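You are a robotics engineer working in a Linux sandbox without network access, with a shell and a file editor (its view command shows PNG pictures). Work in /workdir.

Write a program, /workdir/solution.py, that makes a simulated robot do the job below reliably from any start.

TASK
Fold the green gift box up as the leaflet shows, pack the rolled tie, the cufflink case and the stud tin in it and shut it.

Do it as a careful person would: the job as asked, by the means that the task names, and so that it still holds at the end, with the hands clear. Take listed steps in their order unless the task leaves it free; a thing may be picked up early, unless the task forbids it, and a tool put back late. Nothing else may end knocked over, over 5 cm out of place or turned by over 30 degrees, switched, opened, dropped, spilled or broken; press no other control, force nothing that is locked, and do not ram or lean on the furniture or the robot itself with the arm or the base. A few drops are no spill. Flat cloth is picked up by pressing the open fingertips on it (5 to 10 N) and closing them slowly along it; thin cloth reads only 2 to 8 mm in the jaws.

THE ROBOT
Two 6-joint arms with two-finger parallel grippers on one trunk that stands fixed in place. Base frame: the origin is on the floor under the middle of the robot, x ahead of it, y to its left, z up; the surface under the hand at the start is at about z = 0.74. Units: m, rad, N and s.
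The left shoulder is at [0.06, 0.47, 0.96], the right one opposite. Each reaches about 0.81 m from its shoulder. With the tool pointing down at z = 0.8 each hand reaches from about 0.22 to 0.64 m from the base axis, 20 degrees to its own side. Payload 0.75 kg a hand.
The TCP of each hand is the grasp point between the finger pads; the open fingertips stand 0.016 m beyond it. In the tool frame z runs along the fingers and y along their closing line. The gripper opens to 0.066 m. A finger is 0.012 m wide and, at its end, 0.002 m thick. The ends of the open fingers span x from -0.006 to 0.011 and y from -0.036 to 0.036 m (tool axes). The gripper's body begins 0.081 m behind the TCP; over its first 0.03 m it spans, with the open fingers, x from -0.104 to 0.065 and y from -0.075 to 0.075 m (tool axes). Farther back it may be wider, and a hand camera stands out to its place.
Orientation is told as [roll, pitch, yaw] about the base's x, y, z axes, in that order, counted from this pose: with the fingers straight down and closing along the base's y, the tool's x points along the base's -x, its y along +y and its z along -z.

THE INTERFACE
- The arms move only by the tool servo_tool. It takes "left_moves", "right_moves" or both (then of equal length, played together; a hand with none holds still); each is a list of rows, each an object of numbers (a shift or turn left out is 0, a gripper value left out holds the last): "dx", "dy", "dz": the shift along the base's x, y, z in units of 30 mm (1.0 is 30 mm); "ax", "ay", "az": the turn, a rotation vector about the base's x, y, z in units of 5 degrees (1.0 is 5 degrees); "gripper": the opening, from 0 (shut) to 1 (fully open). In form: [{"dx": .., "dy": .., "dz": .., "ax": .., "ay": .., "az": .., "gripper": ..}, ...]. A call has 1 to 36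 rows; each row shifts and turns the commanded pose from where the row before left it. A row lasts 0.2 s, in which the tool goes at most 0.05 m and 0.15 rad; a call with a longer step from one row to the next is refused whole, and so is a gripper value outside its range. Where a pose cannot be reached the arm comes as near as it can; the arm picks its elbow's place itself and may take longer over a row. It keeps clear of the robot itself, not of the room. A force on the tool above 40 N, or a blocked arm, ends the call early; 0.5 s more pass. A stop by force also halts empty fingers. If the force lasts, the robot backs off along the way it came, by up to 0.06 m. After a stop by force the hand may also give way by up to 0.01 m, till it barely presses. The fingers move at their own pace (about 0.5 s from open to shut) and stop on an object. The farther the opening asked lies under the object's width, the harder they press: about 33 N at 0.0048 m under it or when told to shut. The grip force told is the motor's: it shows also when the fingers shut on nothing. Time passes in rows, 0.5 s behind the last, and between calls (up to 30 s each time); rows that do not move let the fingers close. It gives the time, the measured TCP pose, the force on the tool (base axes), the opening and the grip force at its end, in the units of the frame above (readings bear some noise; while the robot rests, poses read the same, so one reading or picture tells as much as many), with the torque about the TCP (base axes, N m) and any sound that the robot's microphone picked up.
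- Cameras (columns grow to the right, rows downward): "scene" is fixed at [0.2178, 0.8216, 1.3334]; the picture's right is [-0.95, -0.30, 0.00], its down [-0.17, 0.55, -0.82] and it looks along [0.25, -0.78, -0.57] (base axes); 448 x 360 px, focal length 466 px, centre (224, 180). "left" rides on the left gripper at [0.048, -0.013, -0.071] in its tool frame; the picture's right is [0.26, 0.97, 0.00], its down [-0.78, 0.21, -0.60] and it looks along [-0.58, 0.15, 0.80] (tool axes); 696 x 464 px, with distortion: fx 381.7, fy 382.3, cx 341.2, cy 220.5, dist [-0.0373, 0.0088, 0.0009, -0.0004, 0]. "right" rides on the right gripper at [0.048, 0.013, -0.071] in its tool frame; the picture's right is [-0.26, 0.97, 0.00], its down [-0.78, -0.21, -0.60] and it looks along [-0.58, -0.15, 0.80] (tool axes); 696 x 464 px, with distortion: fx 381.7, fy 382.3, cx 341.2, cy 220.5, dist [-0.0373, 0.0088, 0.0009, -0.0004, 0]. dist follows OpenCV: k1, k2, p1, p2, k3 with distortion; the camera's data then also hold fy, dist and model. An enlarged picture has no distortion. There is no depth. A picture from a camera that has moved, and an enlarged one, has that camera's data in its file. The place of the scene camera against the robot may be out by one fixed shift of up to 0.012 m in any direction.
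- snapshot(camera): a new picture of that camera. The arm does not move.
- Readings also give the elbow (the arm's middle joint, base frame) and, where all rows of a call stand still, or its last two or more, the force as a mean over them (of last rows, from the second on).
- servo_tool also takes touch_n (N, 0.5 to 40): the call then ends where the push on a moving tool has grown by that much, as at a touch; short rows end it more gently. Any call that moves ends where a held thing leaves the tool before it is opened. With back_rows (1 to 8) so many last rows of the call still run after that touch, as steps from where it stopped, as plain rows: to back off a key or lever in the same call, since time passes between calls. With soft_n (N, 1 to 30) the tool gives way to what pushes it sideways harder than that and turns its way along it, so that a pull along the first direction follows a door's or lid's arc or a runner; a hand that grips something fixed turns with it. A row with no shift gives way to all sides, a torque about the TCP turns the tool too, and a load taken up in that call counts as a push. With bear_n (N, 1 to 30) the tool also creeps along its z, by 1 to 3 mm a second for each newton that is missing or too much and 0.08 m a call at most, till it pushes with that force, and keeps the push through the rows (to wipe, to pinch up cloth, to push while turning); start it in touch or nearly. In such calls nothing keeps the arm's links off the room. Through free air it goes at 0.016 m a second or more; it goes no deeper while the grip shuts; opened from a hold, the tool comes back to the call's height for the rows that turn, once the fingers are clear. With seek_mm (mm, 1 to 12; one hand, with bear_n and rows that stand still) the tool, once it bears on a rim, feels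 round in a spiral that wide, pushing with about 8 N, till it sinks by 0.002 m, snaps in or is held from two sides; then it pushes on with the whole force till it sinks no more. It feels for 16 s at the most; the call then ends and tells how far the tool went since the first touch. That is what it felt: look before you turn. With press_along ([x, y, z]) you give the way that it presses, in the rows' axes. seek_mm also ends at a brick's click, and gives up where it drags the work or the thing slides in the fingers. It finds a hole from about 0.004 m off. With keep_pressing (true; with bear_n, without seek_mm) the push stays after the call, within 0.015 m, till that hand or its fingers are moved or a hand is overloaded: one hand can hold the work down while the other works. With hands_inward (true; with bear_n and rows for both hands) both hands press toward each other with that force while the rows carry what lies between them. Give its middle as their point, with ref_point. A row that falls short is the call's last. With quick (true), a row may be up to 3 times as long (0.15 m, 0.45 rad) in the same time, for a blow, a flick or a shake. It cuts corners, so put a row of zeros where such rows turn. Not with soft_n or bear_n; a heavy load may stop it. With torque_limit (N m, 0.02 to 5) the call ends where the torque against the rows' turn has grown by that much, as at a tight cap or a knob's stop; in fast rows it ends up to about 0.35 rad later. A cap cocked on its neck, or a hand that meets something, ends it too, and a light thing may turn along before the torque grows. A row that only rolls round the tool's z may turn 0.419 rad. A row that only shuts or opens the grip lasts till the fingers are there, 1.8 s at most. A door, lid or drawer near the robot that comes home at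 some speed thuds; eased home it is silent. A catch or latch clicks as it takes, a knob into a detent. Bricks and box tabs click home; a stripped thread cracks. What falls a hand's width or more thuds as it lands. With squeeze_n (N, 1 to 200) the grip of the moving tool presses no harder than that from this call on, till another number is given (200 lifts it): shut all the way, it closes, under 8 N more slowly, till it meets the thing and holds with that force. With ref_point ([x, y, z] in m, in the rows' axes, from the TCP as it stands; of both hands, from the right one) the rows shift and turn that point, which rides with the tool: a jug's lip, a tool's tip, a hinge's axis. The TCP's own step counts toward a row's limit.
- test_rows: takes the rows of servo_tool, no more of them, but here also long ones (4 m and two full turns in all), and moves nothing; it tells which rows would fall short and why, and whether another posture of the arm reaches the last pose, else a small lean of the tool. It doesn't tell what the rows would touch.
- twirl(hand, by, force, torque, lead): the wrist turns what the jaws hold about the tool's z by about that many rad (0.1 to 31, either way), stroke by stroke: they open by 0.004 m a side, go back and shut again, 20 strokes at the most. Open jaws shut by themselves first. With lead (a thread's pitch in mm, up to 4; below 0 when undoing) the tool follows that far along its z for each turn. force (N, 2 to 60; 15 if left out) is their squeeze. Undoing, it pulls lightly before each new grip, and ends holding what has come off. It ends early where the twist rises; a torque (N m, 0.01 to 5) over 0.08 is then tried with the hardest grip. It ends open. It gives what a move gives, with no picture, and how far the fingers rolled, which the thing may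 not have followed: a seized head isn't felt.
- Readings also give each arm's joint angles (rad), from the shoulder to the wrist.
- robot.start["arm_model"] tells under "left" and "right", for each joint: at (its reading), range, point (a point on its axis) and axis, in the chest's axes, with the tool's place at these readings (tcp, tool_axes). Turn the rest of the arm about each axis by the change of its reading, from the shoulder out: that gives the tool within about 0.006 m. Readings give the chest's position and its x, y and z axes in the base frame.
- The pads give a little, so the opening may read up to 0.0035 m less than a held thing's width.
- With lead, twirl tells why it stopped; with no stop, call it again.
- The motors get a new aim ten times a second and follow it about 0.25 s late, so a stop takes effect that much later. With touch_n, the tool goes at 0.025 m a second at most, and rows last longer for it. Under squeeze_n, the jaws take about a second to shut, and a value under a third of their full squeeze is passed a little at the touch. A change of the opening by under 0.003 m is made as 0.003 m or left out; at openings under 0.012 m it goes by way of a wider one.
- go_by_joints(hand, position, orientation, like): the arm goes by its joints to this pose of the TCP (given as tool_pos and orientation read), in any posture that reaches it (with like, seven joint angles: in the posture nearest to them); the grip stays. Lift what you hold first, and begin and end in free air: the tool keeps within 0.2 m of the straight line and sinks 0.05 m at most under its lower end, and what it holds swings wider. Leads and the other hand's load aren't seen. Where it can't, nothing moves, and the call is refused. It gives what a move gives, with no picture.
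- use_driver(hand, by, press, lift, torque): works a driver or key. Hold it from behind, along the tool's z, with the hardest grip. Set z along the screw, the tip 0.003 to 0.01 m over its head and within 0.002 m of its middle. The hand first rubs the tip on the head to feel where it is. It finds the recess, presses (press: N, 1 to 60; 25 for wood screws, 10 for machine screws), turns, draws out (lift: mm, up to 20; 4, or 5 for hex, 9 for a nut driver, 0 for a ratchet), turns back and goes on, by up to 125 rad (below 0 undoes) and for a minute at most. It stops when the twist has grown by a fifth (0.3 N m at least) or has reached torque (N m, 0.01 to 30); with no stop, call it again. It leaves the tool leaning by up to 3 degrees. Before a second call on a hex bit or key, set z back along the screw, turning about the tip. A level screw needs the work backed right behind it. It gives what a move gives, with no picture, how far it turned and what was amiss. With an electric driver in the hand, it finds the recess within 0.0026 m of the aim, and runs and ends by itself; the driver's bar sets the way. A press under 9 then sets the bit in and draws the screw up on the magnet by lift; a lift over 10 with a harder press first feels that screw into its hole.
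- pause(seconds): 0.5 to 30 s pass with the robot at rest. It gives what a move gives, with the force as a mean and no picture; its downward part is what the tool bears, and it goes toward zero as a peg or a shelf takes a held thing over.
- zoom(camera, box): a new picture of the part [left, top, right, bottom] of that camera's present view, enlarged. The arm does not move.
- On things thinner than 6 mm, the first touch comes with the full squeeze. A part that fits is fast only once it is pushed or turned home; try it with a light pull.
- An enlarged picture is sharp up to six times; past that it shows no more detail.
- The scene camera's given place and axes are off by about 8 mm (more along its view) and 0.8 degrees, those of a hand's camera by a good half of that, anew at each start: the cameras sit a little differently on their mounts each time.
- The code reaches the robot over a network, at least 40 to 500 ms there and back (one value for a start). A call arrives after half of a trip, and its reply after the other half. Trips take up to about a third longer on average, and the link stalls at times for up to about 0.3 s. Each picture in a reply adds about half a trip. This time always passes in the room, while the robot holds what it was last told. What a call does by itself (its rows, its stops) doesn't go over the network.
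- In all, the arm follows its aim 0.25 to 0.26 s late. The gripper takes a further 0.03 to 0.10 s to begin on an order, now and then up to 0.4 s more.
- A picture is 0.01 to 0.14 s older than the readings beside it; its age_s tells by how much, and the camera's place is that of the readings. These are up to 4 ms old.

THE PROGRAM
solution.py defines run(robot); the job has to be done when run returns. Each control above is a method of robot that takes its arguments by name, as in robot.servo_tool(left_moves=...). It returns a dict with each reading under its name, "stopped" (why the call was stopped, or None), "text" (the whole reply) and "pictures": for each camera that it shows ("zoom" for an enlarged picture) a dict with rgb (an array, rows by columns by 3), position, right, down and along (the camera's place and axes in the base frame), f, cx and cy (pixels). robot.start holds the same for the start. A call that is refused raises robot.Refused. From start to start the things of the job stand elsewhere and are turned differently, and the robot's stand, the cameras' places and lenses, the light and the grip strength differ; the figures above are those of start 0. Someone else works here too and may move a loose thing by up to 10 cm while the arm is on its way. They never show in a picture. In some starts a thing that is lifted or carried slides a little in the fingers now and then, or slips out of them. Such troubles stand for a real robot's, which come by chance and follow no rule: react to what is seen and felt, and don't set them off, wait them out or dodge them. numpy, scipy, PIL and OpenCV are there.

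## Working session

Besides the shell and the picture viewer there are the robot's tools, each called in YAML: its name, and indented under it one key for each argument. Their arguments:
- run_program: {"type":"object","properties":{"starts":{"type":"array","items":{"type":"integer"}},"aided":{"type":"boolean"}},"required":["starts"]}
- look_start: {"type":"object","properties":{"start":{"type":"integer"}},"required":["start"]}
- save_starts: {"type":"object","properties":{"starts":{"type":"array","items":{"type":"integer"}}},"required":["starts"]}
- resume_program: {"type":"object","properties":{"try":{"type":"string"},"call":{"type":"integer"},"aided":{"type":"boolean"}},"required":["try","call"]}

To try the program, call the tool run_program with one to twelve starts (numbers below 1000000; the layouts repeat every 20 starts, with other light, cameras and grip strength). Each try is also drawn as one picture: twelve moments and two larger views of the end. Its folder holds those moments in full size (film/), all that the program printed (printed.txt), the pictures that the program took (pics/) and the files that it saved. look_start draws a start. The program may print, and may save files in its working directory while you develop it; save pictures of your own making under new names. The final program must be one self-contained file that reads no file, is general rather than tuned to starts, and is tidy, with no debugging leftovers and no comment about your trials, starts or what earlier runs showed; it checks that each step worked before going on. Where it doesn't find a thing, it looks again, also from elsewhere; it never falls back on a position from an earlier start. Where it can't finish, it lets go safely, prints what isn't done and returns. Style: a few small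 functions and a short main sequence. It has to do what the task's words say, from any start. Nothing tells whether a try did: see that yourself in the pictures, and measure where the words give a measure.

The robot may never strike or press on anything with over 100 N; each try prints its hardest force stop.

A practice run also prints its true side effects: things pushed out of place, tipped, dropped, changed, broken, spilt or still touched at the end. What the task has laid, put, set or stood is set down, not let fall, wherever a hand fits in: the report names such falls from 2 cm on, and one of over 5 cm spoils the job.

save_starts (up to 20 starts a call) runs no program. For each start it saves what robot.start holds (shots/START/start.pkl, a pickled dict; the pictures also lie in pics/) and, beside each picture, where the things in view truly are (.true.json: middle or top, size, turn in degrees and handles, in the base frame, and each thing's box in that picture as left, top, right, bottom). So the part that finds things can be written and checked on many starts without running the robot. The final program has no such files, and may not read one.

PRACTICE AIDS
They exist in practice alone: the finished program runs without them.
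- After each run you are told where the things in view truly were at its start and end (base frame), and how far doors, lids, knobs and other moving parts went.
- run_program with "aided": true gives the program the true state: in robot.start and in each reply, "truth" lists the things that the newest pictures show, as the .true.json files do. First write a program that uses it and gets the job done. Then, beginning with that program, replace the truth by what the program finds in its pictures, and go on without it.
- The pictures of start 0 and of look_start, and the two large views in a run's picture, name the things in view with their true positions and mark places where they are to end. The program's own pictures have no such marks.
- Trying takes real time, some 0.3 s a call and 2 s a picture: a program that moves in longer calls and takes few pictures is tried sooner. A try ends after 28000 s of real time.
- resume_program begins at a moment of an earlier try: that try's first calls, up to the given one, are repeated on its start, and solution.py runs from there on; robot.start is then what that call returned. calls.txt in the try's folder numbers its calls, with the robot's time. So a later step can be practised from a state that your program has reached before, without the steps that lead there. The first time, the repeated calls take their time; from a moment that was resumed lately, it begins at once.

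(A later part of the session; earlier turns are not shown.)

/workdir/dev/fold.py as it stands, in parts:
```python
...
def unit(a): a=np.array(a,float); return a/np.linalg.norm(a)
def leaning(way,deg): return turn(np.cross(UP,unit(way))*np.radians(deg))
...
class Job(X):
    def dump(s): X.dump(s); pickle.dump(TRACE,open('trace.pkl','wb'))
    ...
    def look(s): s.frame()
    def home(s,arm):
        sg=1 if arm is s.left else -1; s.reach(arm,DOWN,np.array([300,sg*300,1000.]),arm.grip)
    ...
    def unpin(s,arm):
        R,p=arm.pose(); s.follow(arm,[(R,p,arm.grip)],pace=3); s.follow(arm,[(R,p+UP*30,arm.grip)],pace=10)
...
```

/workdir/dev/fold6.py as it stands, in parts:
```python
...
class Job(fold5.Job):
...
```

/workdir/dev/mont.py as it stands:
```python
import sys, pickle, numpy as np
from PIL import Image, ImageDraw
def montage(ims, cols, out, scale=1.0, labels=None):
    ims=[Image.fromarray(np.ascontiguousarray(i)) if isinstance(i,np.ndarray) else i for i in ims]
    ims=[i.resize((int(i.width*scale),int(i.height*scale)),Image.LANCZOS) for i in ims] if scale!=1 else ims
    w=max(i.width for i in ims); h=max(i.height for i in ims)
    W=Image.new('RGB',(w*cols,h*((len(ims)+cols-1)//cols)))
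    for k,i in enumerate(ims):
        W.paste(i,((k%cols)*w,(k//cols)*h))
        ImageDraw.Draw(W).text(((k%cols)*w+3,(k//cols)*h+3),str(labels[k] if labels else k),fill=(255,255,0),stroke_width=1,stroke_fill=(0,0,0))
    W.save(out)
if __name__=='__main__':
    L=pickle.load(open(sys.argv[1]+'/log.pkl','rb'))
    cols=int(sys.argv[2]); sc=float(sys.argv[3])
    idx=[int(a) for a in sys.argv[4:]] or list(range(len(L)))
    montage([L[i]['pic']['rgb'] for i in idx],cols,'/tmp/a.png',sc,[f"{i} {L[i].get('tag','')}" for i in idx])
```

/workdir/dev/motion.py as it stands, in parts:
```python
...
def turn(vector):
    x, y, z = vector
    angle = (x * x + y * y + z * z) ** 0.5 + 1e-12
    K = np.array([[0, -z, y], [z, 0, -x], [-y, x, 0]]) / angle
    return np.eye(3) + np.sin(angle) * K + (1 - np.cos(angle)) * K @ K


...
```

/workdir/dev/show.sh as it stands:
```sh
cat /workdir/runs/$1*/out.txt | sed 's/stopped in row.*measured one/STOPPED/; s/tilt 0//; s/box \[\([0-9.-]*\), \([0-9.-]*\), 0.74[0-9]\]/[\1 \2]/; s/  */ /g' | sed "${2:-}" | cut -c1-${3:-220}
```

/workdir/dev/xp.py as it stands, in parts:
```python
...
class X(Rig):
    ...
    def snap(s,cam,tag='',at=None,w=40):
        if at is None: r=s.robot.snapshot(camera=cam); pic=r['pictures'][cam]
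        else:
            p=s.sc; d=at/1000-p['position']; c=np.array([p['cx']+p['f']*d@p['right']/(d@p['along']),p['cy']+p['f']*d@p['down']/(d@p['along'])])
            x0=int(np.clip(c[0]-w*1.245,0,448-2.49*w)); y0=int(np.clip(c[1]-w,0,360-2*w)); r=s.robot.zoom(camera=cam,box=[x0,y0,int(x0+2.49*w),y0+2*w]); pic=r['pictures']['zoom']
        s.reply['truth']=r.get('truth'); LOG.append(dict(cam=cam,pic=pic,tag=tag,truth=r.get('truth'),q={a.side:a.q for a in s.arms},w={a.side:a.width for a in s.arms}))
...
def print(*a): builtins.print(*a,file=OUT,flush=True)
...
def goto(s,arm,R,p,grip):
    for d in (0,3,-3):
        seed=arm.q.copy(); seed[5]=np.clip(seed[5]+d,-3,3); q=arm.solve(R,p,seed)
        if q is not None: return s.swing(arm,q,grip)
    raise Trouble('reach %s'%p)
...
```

View /workdir/start0/pics/000_scene.png

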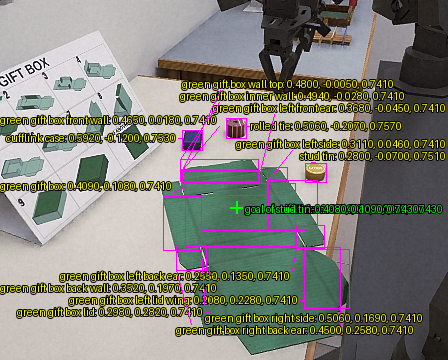

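View /tmp/a.png

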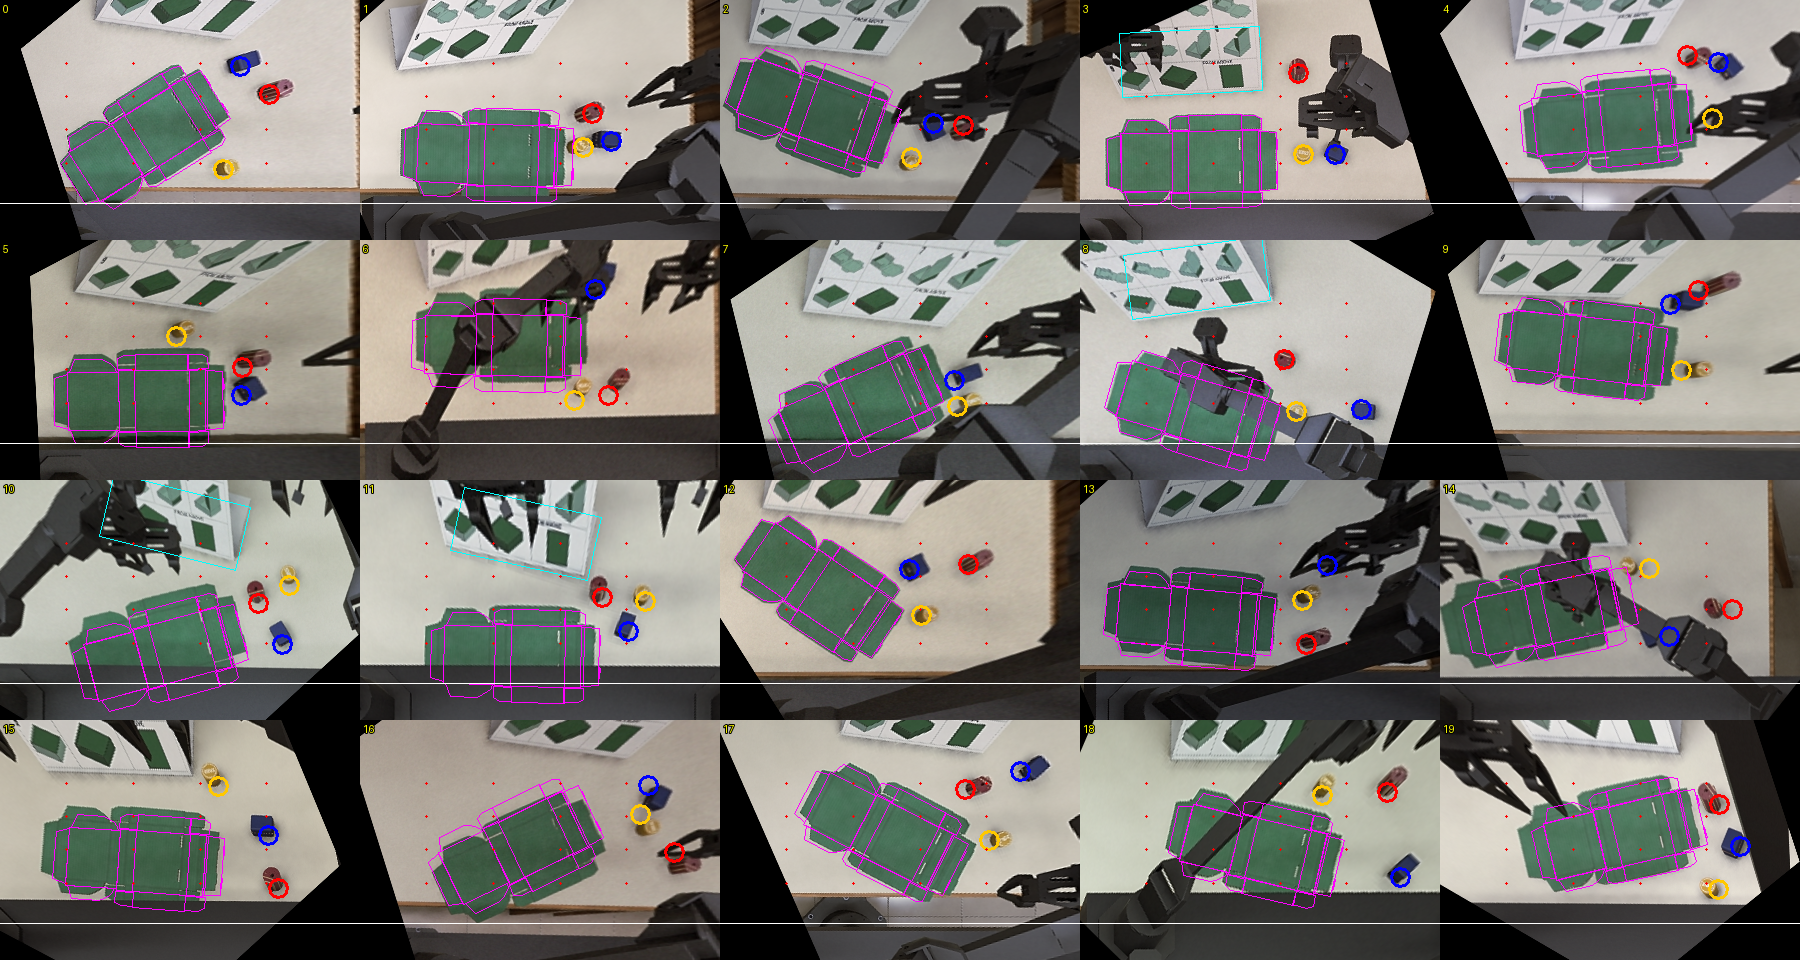

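```bash
cd /workdir; cat dev/bundle.py | head -3; cat runs/011_start18/solution.py; python3 dev/mont.py runs/011_start18 4 0.6 0 3 7 12 20 27 30 36 42 48 52 55; cat dev/kerr.py | head -60; cat runs/063_start18/printed.txt | tail -20; ls runs/063_start18 runs/063_start18/*/ | head -40
```

```text
import sys, pickle; sys.path.insert(0,'dev')
from card import *
out=pickle.load(open('dev/pnp011.pkl','rb'))
import numpy as np, pickle, cv2
from scipy.spatial.transform import Rotation as Rot
R0 = np.diag([-1.0, 1.0, -1.0])
def rpy(o): return Rot.from_euler('xyz', o).as_matrix() @ R0
def deg(r, p, y): return rpy(np.radians([r, p, y]))
LOG = []; OUT = []; QUIET = True
class Arms:
    def __init__(s, robot):
        s.robot = robot; s.r = robot.start
        s.cmd = {h: s.pose(h) for h in ('left', 'right')}
    def pose(s, h): return np.array(s.r[h + '_tool_pos']), rpy(s.r[h + '_orientation'])
    def rows(s, h, p, R, n, grip=None):
        p0, Ra = s.cmd[h]
        d = (np.asarray(p) - p0) / n / 0.03; w = np.degrees(Rot.from_matrix(R @ Ra.T).as_rotvec()) / n / 5
        row = dict(dx=d[0], dy=d[1], dz=d[2], ax=w[0], ay=w[1], az=w[2])
        if grip is not None: row['gripper'] = grip
        s.cmd[h] = (np.array(p, float), R)
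        return [{k: float(v) for k, v in row.items()}] * n
    def go(s, h, p, R=None, grip=None, step=0.03, tag='', **kw):
        R = s.cmd[h][1] if R is None else R
        n = int(max(1, np.ceil(np.linalg.norm(np.asarray(p) - s.cmd[h][0]) / step), np.ceil(Rot.from_matrix(R @ s.cmd[h][1].T).magnitude() / 0.12)))
        s.r = s.robot.servo_tool(**{h + '_moves': s.rows(h, p, R, n, grip)}, **kw)
        s.show(h, tag)
    def show(s, h, tag=''):
        p, R = s.pose(h)
        (OUT.append if QUIET else print)(' '.join(map(str, (tag, h, 't', s.r['time'], 'cmd', np.round(s.cmd[h][0], 4), 'err mm', np.round((p - s.cmd[h][0]) * 1000, 1), 'deg', np.round(np.degrees(Rot.from_matrix(R @ s.cmd[h][1].T).as_rotvec()), 1), 'F', s.r[h + '_wrist_force'], 'w', s.r[h+'_gripper_width'], s.r['stopped'] or ''))))
    def snap(s, cam, box=None):
        r = s.robot.snapshot(camera=cam) if box is None else s.robot.zoom(camera=cam, box=box)
        pic = r['pictures'][cam if box is None else 'zoom']
        LOG.append(dict(cam=cam, pic=pic, cmd=dict(s.cmd), r={k: v for k, v in s.r.items() if k != 'pictures'}, truth=r.get('truth')))
        return r
def dump(): pickle.dump(LOG, open('log.pkl', 'wb')); open('out.txt', 'w').write('\n'.join(OUT))
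def truth(r):
    return {t['name'].replace('green gift box', '').strip() or 'box': t for t in r.get('truth') or []}
SHORT = {'left side':'LS','right side':'RS','left front ear':'LFe','right front ear':'RFe','left back ear':'LBe','right back ear':'RBe','front wall':'FW','wall top':'WT','inner wall':'IW','back wall':'BW','lid':'Lid','left lid wing':'LW','right lid wing':'RW','lid flap':'Fl'}
def tr(r):
    T = truth(r); s = ''
    if 'box' in T: s = f"box {T['box']['centre']} {T['box']['yaw']} tilt {T['box']['tilt']} "
    return s + ' '.join(f"{v}={T[k]['now']}" for k, v in SHORT.items() if k in T and abs(T[k]['now']) > 0.5)
def frame(r):
    b = truth(r)['box']; a = np.radians(b['yaw'])
    return np.array([b['centre'][0], b['centre'][1], 0.74]), Rot.from_euler('z', a).as_matrix()
def proj(pic, X):
    d = np.asarray(X) - pic['position']
    return np.array([pic['cx'] + pic['f'] * d @ pic['right'] / (d @ pic['along']), pic['cy'] + pic['f'] * d @ pic['down'] / (d @ pic['along'])])
def look(A, X, w=45):
    c = proj(A.robot.start['pictures']['scene'] if not hasattr(A, 'sc') else A.sc, X)
    x0 = int(np.clip(c[0] - w * 1.245, 0, 448 - 2.49 * w)); y0 = int(np.clip(c[1] - w, 0, 360 - 2 * w))
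    return A.snap('scene', [x0, y0, int(x0 + 2.49 * w), y0 + 2 * w])
def run(robot):
    A = Arms(robot)
    rng = np.random.default_rng(1)
    o, B = frame(robot.start)
    for h, sg in (('left', 1), ('right', -1)):
        other = 'right' if h == 'left' else 'left'
        A.go(other, [0.30, -sg * 0.36, 1.05], deg(0, 0, 0))
        cam = np.array([0.048, -0.013 * sg, -0.071]); al = np.array([-0.58, 0.15 * sg, 0.8]); dn = np.array([-0.78, 0.21 * sg, -0.6])
        al = al - 0.15 * dn
        k = 0
        while k < 22:
            R = Rot.from_rotvec(np.r_[rng.uniform(-0.65, 0.65, 2), 0]).as_matrix() @ deg(0, 0, rng.uniform(-100, 100) - sg * 30)
            d = R @ al
            if d[2] > -0.55: continue
            tgt = o + B @ np.array([rng.uniform(-0.03, 0.03), rng.uniform(-0.05, 0.1), 0])
            p = tgt - d * rng.uniform(0.24, 0.36) - R @ cam
            w = p - R[:, 2] * 0.2
            if not 0.3 < np.linalg.norm(w - [0.06, 0.47 * sg, 0.96]) < 0.56 or p[2] < 0.83 or p[0] > 0.52 or (p[0] < 0.3 and p[2] < 0.9): continue
            if (R[:, 2] @ (w - [0.06, 0.47 * sg, 0.96]) / np.linalg.norm(w - [0.06, 0.47 * sg, 0.96])) > 0.3: continue
            A.go(h, p, R); k += 1
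            A.snap(h)
            if k % 4 == 0:
                A.go(h, p + rng.normal(0, 0.012, 3), Rot.from_rotvec(rng.normal(0, 0.08, 3)).as_matrix() @ R); A.go(h, p, R); A.snap(h)
    A.go('right', [0.30, -0.36, 1.05], deg(0, 0, 0))
    A.snap('scene'); look(A, o, 80)
    LOG[0]['model'] = robot.start['arm_model']
    dump()
import sys, pickle; sys.path.insert(0,'dev')
from card import *; from kin import *; from lib0 import rpy
np.set_printoptions(precision=2,suppress=True,linewidth=170)
out=pickle.load(open('dev/pnp011.pkl','rb')); P=np.load('dev/true_poses.npy')[18]; Rb=turn([0,0,P[2]]); tb=np.array([P[0]*1000,P[1]*1000,740])
for run,res in out.items():
    L=pickle.load(open(f'runs/{run}/log.pkl','rb'))
    for h in ('left','right'):
        ch=Chain(L[0]['model'][h]); D=[]; fke=[]
        for l,o in zip(L,res):
            if l['cam']!=h or o is None: continue
            q=np.array(l['r'][h+'_joint angles'])[LIVE]; R,p,Pt,A=ch.fk(q); fke.append(p-1000*np.array(l['r'][h+'_tool_pos']))
            g=Photo(l['pic']).given; cam=(Rb@o[0][0],Rb@o[0][1]+tb)
            w=Rot.from_matrix(cam[0]@g[0].T).as_rotvec(); e=np.r_[cam[1]-g[1]+np.cross(w,p-g[1]),w*200]   # error at the TCP
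            J=np.c_[np.cross(A,p-Pt),A*200].T
            Jh=np.block([[R,-np.cross(np.eye(3),p-g[1]).T@R*-1/200*1],[0*R,R]])
            Jh[:3,3:]=np.stack([np.cross(R[:,k],p-g[1]) for k in range(3)],1)/200
            # gravity torques: hand, forearm, upper arm
            com=[(0.9,p-R[:,2]*120-R[:,0]*10,6),(0.4,Pt[4],4),(0.9,(Pt[2]+Pt[3])/2*0.6+Pt[3]*.4,3),(0.8,(Pt[1]+2*Pt[2])/3,2)]
            tau=np.array([sum(m*9.81*np.cross(c-Pt[j],[0,0,-1])@A[j]/1000 for m,c,n in com if j<n) for j in range(6)])
            qc=ch.ik(q,l['cmd'][h][1],l['cmd'][h][0]*1000)[0]
            D.append((e,J,Jh,tau,qc-q,q))
        E=np.concatenate([d[0] for d in D])
        print(run,h,'fk err',np.abs(fke).max(0),'raw rms',E.reshape(-1,6).std(0), 'mean',E.reshape(-1,6).mean(0))
        def tryfit(name,f,show=True):
            X=np.vstack([f(d) for d in D]); x=np.linalg.solve(X.T@X+np.eye(X.shape[1])*0.02,X.T@E); r=(E-X@x).reshape(-1,6)
            print('  ',name,'resid mm',r.std(0)[:3],'deg',np.degrees(r.std(0)[3:]/200)); 
            if show: print('      ',x.reshape(-1,6).tolist() and np.round(x.reshape(-1,6),2).tolist())
            return r
        k=np.pi/180
        tryfit('off+he',lambda d:np.c_[d[1]*k,d[2]],False)
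        tryfit('+sag',lambda d:np.c_[d[1]*k,d[2],d[1]*k*d[3]],False)
        tryfit('+sag+sgn+dir',lambda d:np.c_[d[1]*k,d[2],d[1]*k*d[3],d[1]*k*np.tanh(d[3]/.03),d[1]*k*np.tanh(d[4]/.003)])
        tryfit('+sag+base',lambda d:np.c_[d[1]*k,d[2],d[1]*k*d[3],np.eye(6)],False)
runs/063_start18:
calls.txt
film
film.png
log.pkl
out.txt
pics
printed.txt
solution.py
trace.pkl

runs/063_start18/film/:
00_1181s.png
01_1181s.png
02_1244s.png
03_1244s.png
04_1311s.png
05_1311s.png
06_1380s.png
07_1380s.png
08_1455s.png
09_1455s.png
10_1507s.png
11_1507s.png

runs/063_start18/pics/:
715_zoom.json
715_zoom.png
719_zoom.json
719_zoom.png
723_zoom.json
723_zoom.png
726_zoom.json
726_zoom.png
728_zoom.json
728_zoom.png
```

View /tmp/a.png

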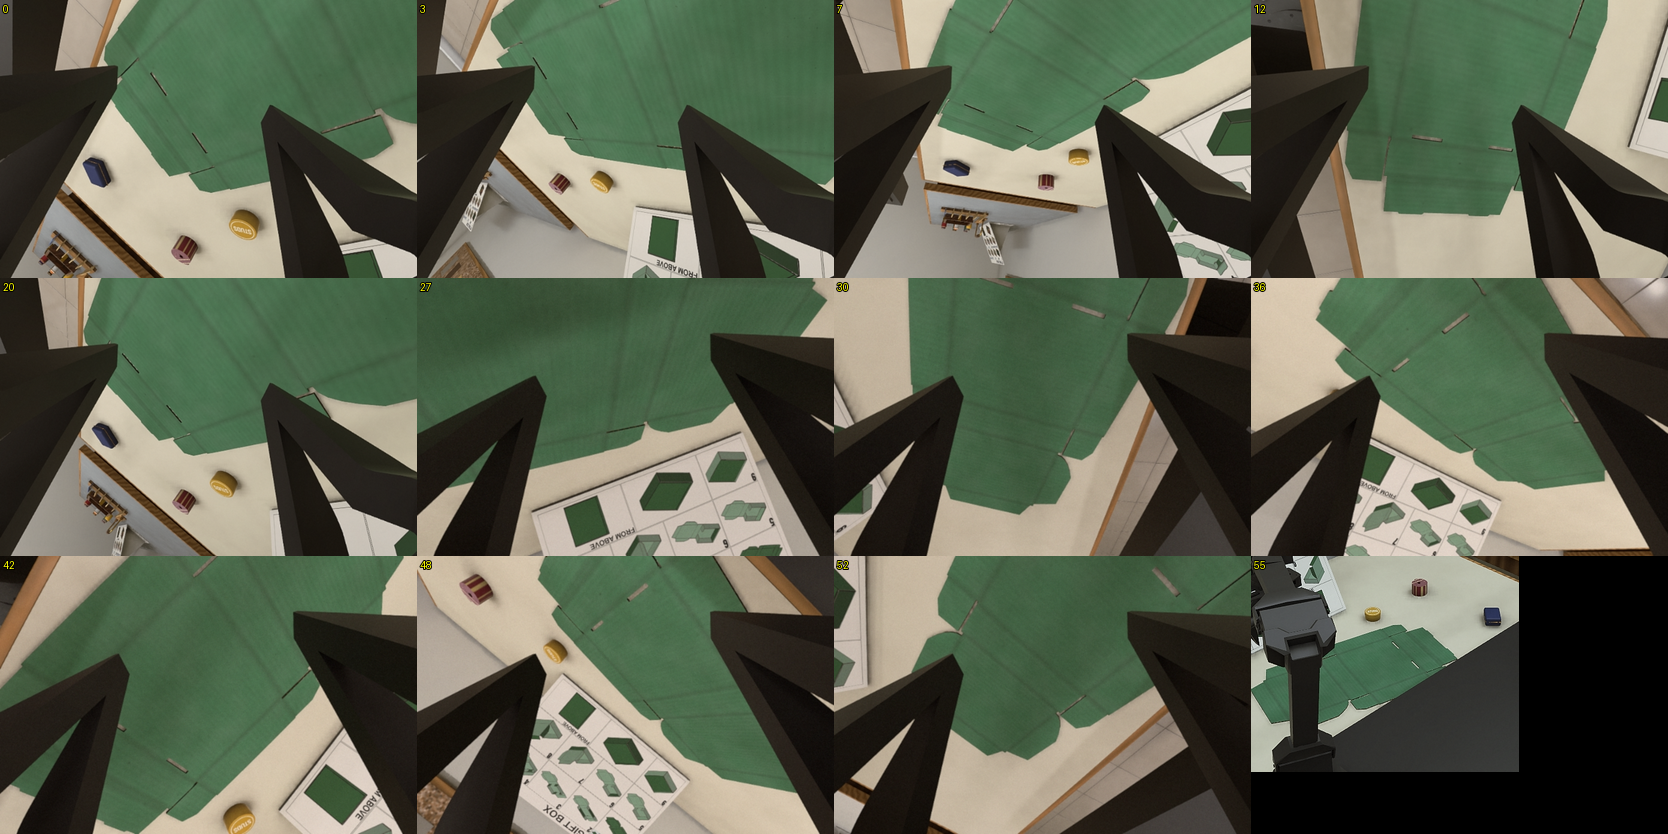

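```bash
cd /workdir; cat > solution.py <<'EOF'
import sys,os; sys.path.insert(0,'/workdir/dev')
from fold6 import *
def gaze(r,arm,target,az,lean,dist):
    sg=1 if arm is r.left else -1
    way=np.array([np.cos(rad(az)),np.sin(rad(az)),0])
    R=leaning(-way,lean)@turn(UP*rad(az))@DOWN
    d=unit([-0.385,0.1*sg,0.95]); p=target-R@(d*dist+[48,-13*sg,-71])
    try: r.goto(arm,R,p,66)
    except Trouble as e: print('skip',az,lean,dist); return
    r.snap(arm.side,f'{arm.side} {az} {lean} {dist}'); print(arm.side,az,lean,dist,p,tr(r.reply))
def run(robot):
    r=Job(robot); L,R=r.left,r.right; R.grip=R.width; L.grip=L.width
    for a in (L,R): r.unpin(a); r.home(a)
    r.look()
    for a,sg in ((L,1),(R,-1)):
        for az,lean,dist,vc in ((-70,15,400,20),(-70,0,300,0),(-45,20,300,0),(-90,25,300,0),(0,5,330,0),(-70,0,400,130*(sg>0))):
            gaze(r,a,r.W(0,vc,20),az*sg,lean,dist)
        r.home(a)
    r.dump()
EOF
```

```text
(no output)
```

resume_program:
  try: "044_start18"
  call: 311
  aided: true

```text
start 18: the program ran to its end; ended at 832 s after 33 calls; force stops 0; side effects: none; picture: runs/064_start18/film.png
truly, at the start (base frame, m): green gift box middle [0.387, 0.006, 0.741], turned -13.0 degrees; rolled tie middle [0.572, -0.323, 0.757], turned 171.0 degrees; green gift box inside top [0.387, 0.007, 0.743], turned -13.0 degrees; cufflink case middle [0.317, -0.36, 0.753], turned 135.0 degrees; stud tin middle [0.565, -0.128, 0.751], turned -126.0 degrees; green gift box left side middle [0.274, 0.033, 0.741], turned to 0.0 degrees (shut 90.0, open 0.0); green gift box left front ear middle [0.25, -0.072, 0.741], turned to -0.0 degrees (shut 90.0, open 0.0); green gift box left back ear middle [0.299, 0.135, 0.741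], turned to 0.0 degrees (shut 90.0, open 0.0); green gift box inner wall middle [0.35, -0.15, 0.741], turned to 0.0 degrees (shut 90.0, open 0.0); green gift box front wall middle [0.362, -0.097, 0.741], turned to -0.0 degrees (shut 90.0, open 0.0); green gift box back wall middle [0.411, 0.109, 0.741], turned to -0.0 degrees (shut 90.0, open 0.0); green gift box wall top middle [0.356, -0.124, 0.741], turned to -0.0 degrees (shut 90.0, open 0.0); green gift box right side middle [0.499, -0.021, 0.741], turned to 0.0 degrees (shut 90.0, open 0.0); green gift box left lid wing middle [0.333, 0.234, 0.741], turned to 0.0 degrees (shut 90.0, open 0.0); green gift box right front ear middle [0.474, -0.125, 0.741], turned to -0.0 degrees (shut 90.0, open 0.0); green gift box lid middle [0.434, 0.207, 0.741], turned to 0.0 degrees (shut 90.0, open 0.0)
truly, at the end (base frame, m): green gift box middle [0.352, -0.005, 0.742], turned -1.0 degrees; rolled tie middle [0.572, -0.323, 0.757], turned 171.0 degrees; green gift box inside top [0.352, -0.004, 0.743], turned -1.0 degrees; cufflink case middle [0.317, -0.36, 0.753], turned 135.0 degrees; stud tin middle [0.565, -0.128, 0.751], turned -126.0 degrees; green gift box lid flap middle [0.357, 0.297, 0.742], turned to -0.1 degrees (shut 90.0, open 0.0); green gift box left lid wing middle [0.25, 0.206, 0.742], turned to 0.2 degrees (shut 90.0, open 0.0); green gift box lid middle [0.356, 0.201, 0.742], turned to -0.1 degrees (shut 90.0, open 0.0); green gift box inner wall middle [0.349, -0.165, 0.742], turned to 0.4 degrees (shut 90.0, open 0.0); green gift box wall top middle [0.35, -0.139, 0.742], turned to 0.5 degrees (shut 90.0, open 0.0); green gift box left front ear middle [0.277, -0.088, 0.774], turned to 78.1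 degrees (shut 90.0, open 0.0); green gift box left back ear middle [0.277, 0.084, 0.773], turned to 67.6 degrees (shut 90.0, open 0.0); green gift box right lid wing middle [0.461, 0.202, 0.742], turned to 0.2 degrees (shut 90.0, open 0.0); green gift box front wall middle [0.35, -0.111, 0.742], turned to 0.2 degrees (shut 90.0, open 0.0); green gift box back wall middle [0.354, 0.1, 0.742], turned to 0.1 degrees (shut 90.0, open 0.0); green gift box right front ear middle [0.418, -0.091, 0.77], turned to 76.8 degrees (shut 90.0, open 0.0)
truly, parts that move: green gift box left side turns from 90 (shut) to 0 (open) degrees: 0 at the start, 0 to 150.6 on the way, 68.4 at the end; green gift box left front ear turns from 90 (shut) to 0 (open) degrees: -0 at the start, -39.2 to 152.3 on the way, 78.1 at the end; green gift box left back ear turns from 90 (shut) to 0 (open) degrees: 0 at the start, -39.1 to 153.8 on the way, 67.6 at the end; green gift box inner wall turns from 90 (shut) to 0 (open) degrees: 0 at the start, 0 to 11.6 on the way, 0.4 at the end; green gift box front wall turns from 90 (shut) to 0 (open) degrees: -0 at the start, -2.1 to 0.3 on the way, 0.2 at the end; green gift box back wall turns from 90 (shut) to 0 (open) degrees: -0 at the start, -1.6 to 0.3 on the way, 0.1 at the end; green gift box wall top turns from 90 (shut) to 0 (open) degrees: -0 at the start, -0.1 to 9.3 on the way, 0.5 at the end; green gift box right side turns from 90 (shut) to 0 (open) degrees: 0 at the start, 0 to 151.2 on the way, 81.3 at the end
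```

resume_program:
  try: "063_start18"
  call: 620
  aided: true

```text
start 18: the program ran to its end; ended at 1489 s after 32 calls; force stops 0; side effects: none; picture: runs/065_start18/film.png
truly, at the start (base frame, m): green gift box middle [0.387, 0.006, 0.741], turned -13.0 degrees; rolled tie middle [0.572, -0.323, 0.757], turned 171.0 degrees; green gift box inside top [0.387, 0.007, 0.743], turned -13.0 degrees; cufflink case middle [0.317, -0.36, 0.753], turned 135.0 degrees; stud tin middle [0.565, -0.128, 0.751], turned -126.0 degrees; green gift box left side middle [0.274, 0.033, 0.741], turned to 0.0 degrees (shut 90.0, open 0.0); green gift box left front ear middle [0.25, -0.072, 0.741], turned to -0.0 degrees (shut 90.0, open 0.0); green gift box left back ear middle [0.299, 0.135, 0.741], turned to 0.0 degrees (shut 90.0, open 0.0); green gift box inner wall middle [0.35, -0.15, 0.741], turned to 0.0 degrees (shut 90.0, open 0.0); green gift box front wall middle [0.362, -0.097, 0.741], turned to -0.0 degrees (shut 90.0, open 0.0); green gift box back wall middle [0.411, 0.109, 0.741], turned to -0.0 degrees (shut 90.0, open 0.0); green gift box wall top middle [0.356, -0.124, 0.741], turned to -0.0 degrees (shut 90.0, open 0.0); green gift box right side middle [0.499, -0.021, 0.741], turned to 0.0 degrees (shut 90.0, open 0.0); green gift box left lid wing middle [0.333, 0.234, 0.741], turned to 0.0 degrees (shut 90.0, open 0.0); green gift box right front ear middle [0.474, -0.125, 0.741], turned to -0.0 degrees (shut 90.0, open 0.0); green gift box lid middle [0.434, 0.207, 0.741], turned to 0.0 degrees (shut 90.0, open 0.0)
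truly, at the end (base frame, m): green gift box middle [0.343, -0.011, 0.741], turned 0.0 degrees; rolled tie middle [0.572, -0.323, 0.757], turned 171.0 degrees; green gift box inside top [0.343, -0.009, 0.743], turned 0.0 degrees; cufflink case middle [0.317, -0.36, 0.753], turned 135.0 degrees; stud tin middle [0.565, -0.128, 0.751], turned -126.0 degrees; green gift box lid flap middle [0.343, 0.245, 0.863], turned to 55.9 degrees (shut 90.0, open 0.0); green gift box left lid wing middle [0.257, 0.172, 0.822], turned to 94.0 degrees (shut 90.0, open 0.0); green gift box lid middle [0.343, 0.178, 0.805], turned to -0.0 degrees (shut 90.0, open 0.0); green gift box right lid wing middle [0.43, 0.171, 0.822], turned to 91.1 degrees (shut 90.0, open 0.0); green gift box wall top middle [0.342, -0.09, 0.79], turned to 83.7 degrees (shut 90.0, open 0.0); green gift box front wall middle [0.342, -0.093, 0.766], turned to 89.4 degrees (shut 90.0, open 0.0); green gift box left front ear middle [0.281, -0.089, 0.765], turned to 89.6 degrees (shut 90.0, open 0.0); green gift box inner wall middle [0.342, -0.086, 0.767], turned to 95.4 degrees (shut 90.0, open 0.0); green gift box back wall middle [0.343, 0.091, 0.754], turned to 30.4 degrees (shut 90.0, open 0.0); green gift box left back ear middle [0.279, 0.064, 0.765], turned to 96.1 degrees (shut 90.0, open 0.0); green gift box right back ear middle [0.407, 0.064, 0.765], turned to 95.6 degrees (shut 90.0, open 0.0)
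truly, parts that move: green gift box left side turns from 90 (shut) to 0 (open) degrees: 0 at the start, 0 to 90.8 on the way, 90.8 at the end; green gift box left front ear turns from 90 (shut) to 0 (open) degrees: -0 at the start, -0 to 89.6 on the way, 89.6 at the end; green gift box left back ear turns from 90 (shut) to 0 (open) degrees: 0 at the start, 0 to 96.2 on the way, 96.1 at the end; green gift box inner wall turns from 90 (shut) to 0 (open) degrees: 0 at the start, 0 to 95.4 on the way, 95.4 at the end; green gift box front wall turns from 90 (shut) to 0 (open) degrees: -0 at the start, -0 to 89.4 on the way, 89.4 at the end; green gift box back wall turns from 90 (shut) to 0 (open) degrees: -0 at the start, -0 to 81.7 on the way, 30.4 at the end; green gift box wall top turns from 90 (shut) to 0 (open) degrees: -0 at the start, -0 to 83.7 on the way, 83.7 at the end; green gift box right side turns from 90 (shut) to 0 (open) degrees: 0 at the start, 0 to 91.4 on the way, 91.4 at the end
```

```bash
cd /workdir; sh dev/show.sh 064; sh dev/show.sh 065; python3 dev/mont.py runs/064_start18 4 0.68; cp /tmp/a.png /tmp/b.png;  python3 dev/mont.py runs/065_start18 4 0.68
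```

```text
left -70 15 400 [ 268.2 170.8 1021.5] [0.352 -0.005] -1.0 LS=68.4 LFe=78.1 LBe=67.6 RBe=75.9
left -70 0 300 [314.9 49.8 965.7] [0.352 -0.005] -1.0 LS=68.4 RS=81.3 LFe=78.1 RFe=76.8 LBe=67.6 RBe=75.9
left -45 20 300 [248.2 76. 931.4] [0.352 -0.005] -1.0 LS=68.4 RS=81.3 LFe=78.1 RFe=76.8 LBe=67.6 RBe=75.9
left -90 25 300 [335.9 140.1 919.3] [0.352 -0.005] -1.0 LS=68.4 RS=81.3 LFe=78.1 RFe=76.8 LBe=67.6 RBe=75.9
left 0 5 330 [256.6 -24. 985.9] [0.352 -0.005] -1.0 LS=68.4 RS=81.3 LFe=78.1 RFe=76.8 LBe=67.6 RBe=75.9
left -70 0 400 [ 295.3 211.5 1058. ] [0.352 -0.005] -1.0 LFe=78.1 RFe=76.8 LBe=67.6 RBe=75.9
right 70 15 400 [ 268.2 -140.8 1021.5] [0.352 -0.005] -1.0 LS=68.4 LFe=78.1 RFe=76.8 LBe=67.6
right 70 0 300 [314.9 -59.8 965.7] [0.352 -0.005] -1.0 LS=68.4 RS=81.3 LFe=78.1 RFe=76.8 LBe=67.6 RBe=75.9
right 45 20 300 [248.2 -86. 931.4] [0.352 -0.005] -1.0 LS=68.4 RS=81.3 LFe=78.1 RFe=76.8 LBe=67.6
right 90 25 300 [ 335.9 -150.1 919.3] [0.352 -0.005] -1.0 LS=68.4 RS=81.3 LFe=78.1 RFe=76.8 LBe=67.6
right 0 5 330 [256.6 14. 985.9] [0.352 -0.005] -1.0 LS=68.4 RS=81.3 LFe=78.1 RFe=76.8 LBe=67.6 RBe=75.9
right 70 0 400 [ 293. -91.6 1058. ] [0.352 -0.005] -1.0 LS=68.4 LFe=78.1 RFe=76.8 LBe=67.6
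left -70 15 400 [ 258.8 164.8 1021.5] [0.343 -0.011] 0.0 LS=90.8 LBe=96.1 RBe=95.6 FW=89.4 WT=83.7 IW=95.4 BW=30.4 LW=94.0 RW=91.1 Fl=55.9
left -70 0 300 [305.9 43.8 965.7] [0.343 -0.011] 0.0 LS=90.8 RS=91.4 LBe=96.1 RBe=95.6 WT=83.7 IW=95.4 BW=30.4 LW=94.0 RW=91.1 Fl=55.9
left -45 20 300 [239.2 70. 931.4] [0.343 -0.011] 0.0 LS=90.8 LBe=96.1 RBe=95.6 FW=89.4 WT=83.7 IW=95.4 BW=30.4 LW=94.0 RW=91.1 Fl=55.9
left -90 25 300 [326.9 134.1 919.3] [0.343 -0.011] 0.0 LS=90.8 RS=91.4 LBe=96.1 RBe=95.6 WT=83.7 IW=95.4 BW=30.4 LW=94.0 RW=91.1 Fl=55.9
left 0 5 330 [247.6 -30. 985.9] [0.343 -0.011] 0.0 LS=90.8 RS=91.4 LBe=96.1 RBe=95.6 FW=89.4 WT=83.7 IW=95.4 BW=30.4 LW=94.0 RW=91.1 Fl=55.9
left -70 0 400 [ 284. 205.6 1058. ] [0.343 -0.011] 0.0 LFe=89.6 LBe=96.1 RBe=95.6 FW=89.4 WT=83.7 IW=95.4 BW=30.4 LW=94.0 RW=91.1 Fl=55.9
right 70 15 400 [ 258.8 -146.8 1021.5] [0.343 -0.011] 0.0 LS=90.8 LFe=89.6 LBe=96.1 FW=89.4 WT=83.7 IW=95.4 BW=30.4 LW=94.0 RW=91.1 Fl=55.9
right 70 0 300 [305.9 -65.8 965.7] [0.343 -0.011] 0.0 LS=90.8 RS=91.4 LFe=89.6 LBe=96.1 RBe=95.6 FW=89.4 WT=83.7 IW=95.4 LW=94.0 Fl=55.9
right 45 20 300 [239.2 -92. 931.4] [0.343 -0.011] 0.0 LS=90.8 RS=91.4 LFe=89.6 LBe=96.1 FW=89.4 WT=83.7 IW=95.4 LW=94.0 RW=91.1 Fl=55.9
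right 90 25 300 [ 326.9 -156.1 919.3] [0.343 -0.011] 0.0 LS=90.8 RS=91.4 LFe=89.6 LBe=96.1 FW=89.4 WT=83.7 IW=95.4 LW=94.0 RW=91.1 Fl=55.9
right 0 5 330 [247.6 8. 985.9] [0.343 -0.011] 0.0 LS=90.8 LFe=89.6 LBe=96.1 FW=89.4 WT=83.7 IW=95.4 BW=30.4 LW=94.0 RW=91.1 Fl=55.9
right 70 0 400 [ 284. -97.6 1058. ] [0.343 -0.011] 0.0 LS=90.8 LFe=89.6 LBe=96.1 FW=89.4 WT=83.7 IW=95.4 BW=30.4 LW=94.0 RW=91.1 Fl=55.9
```

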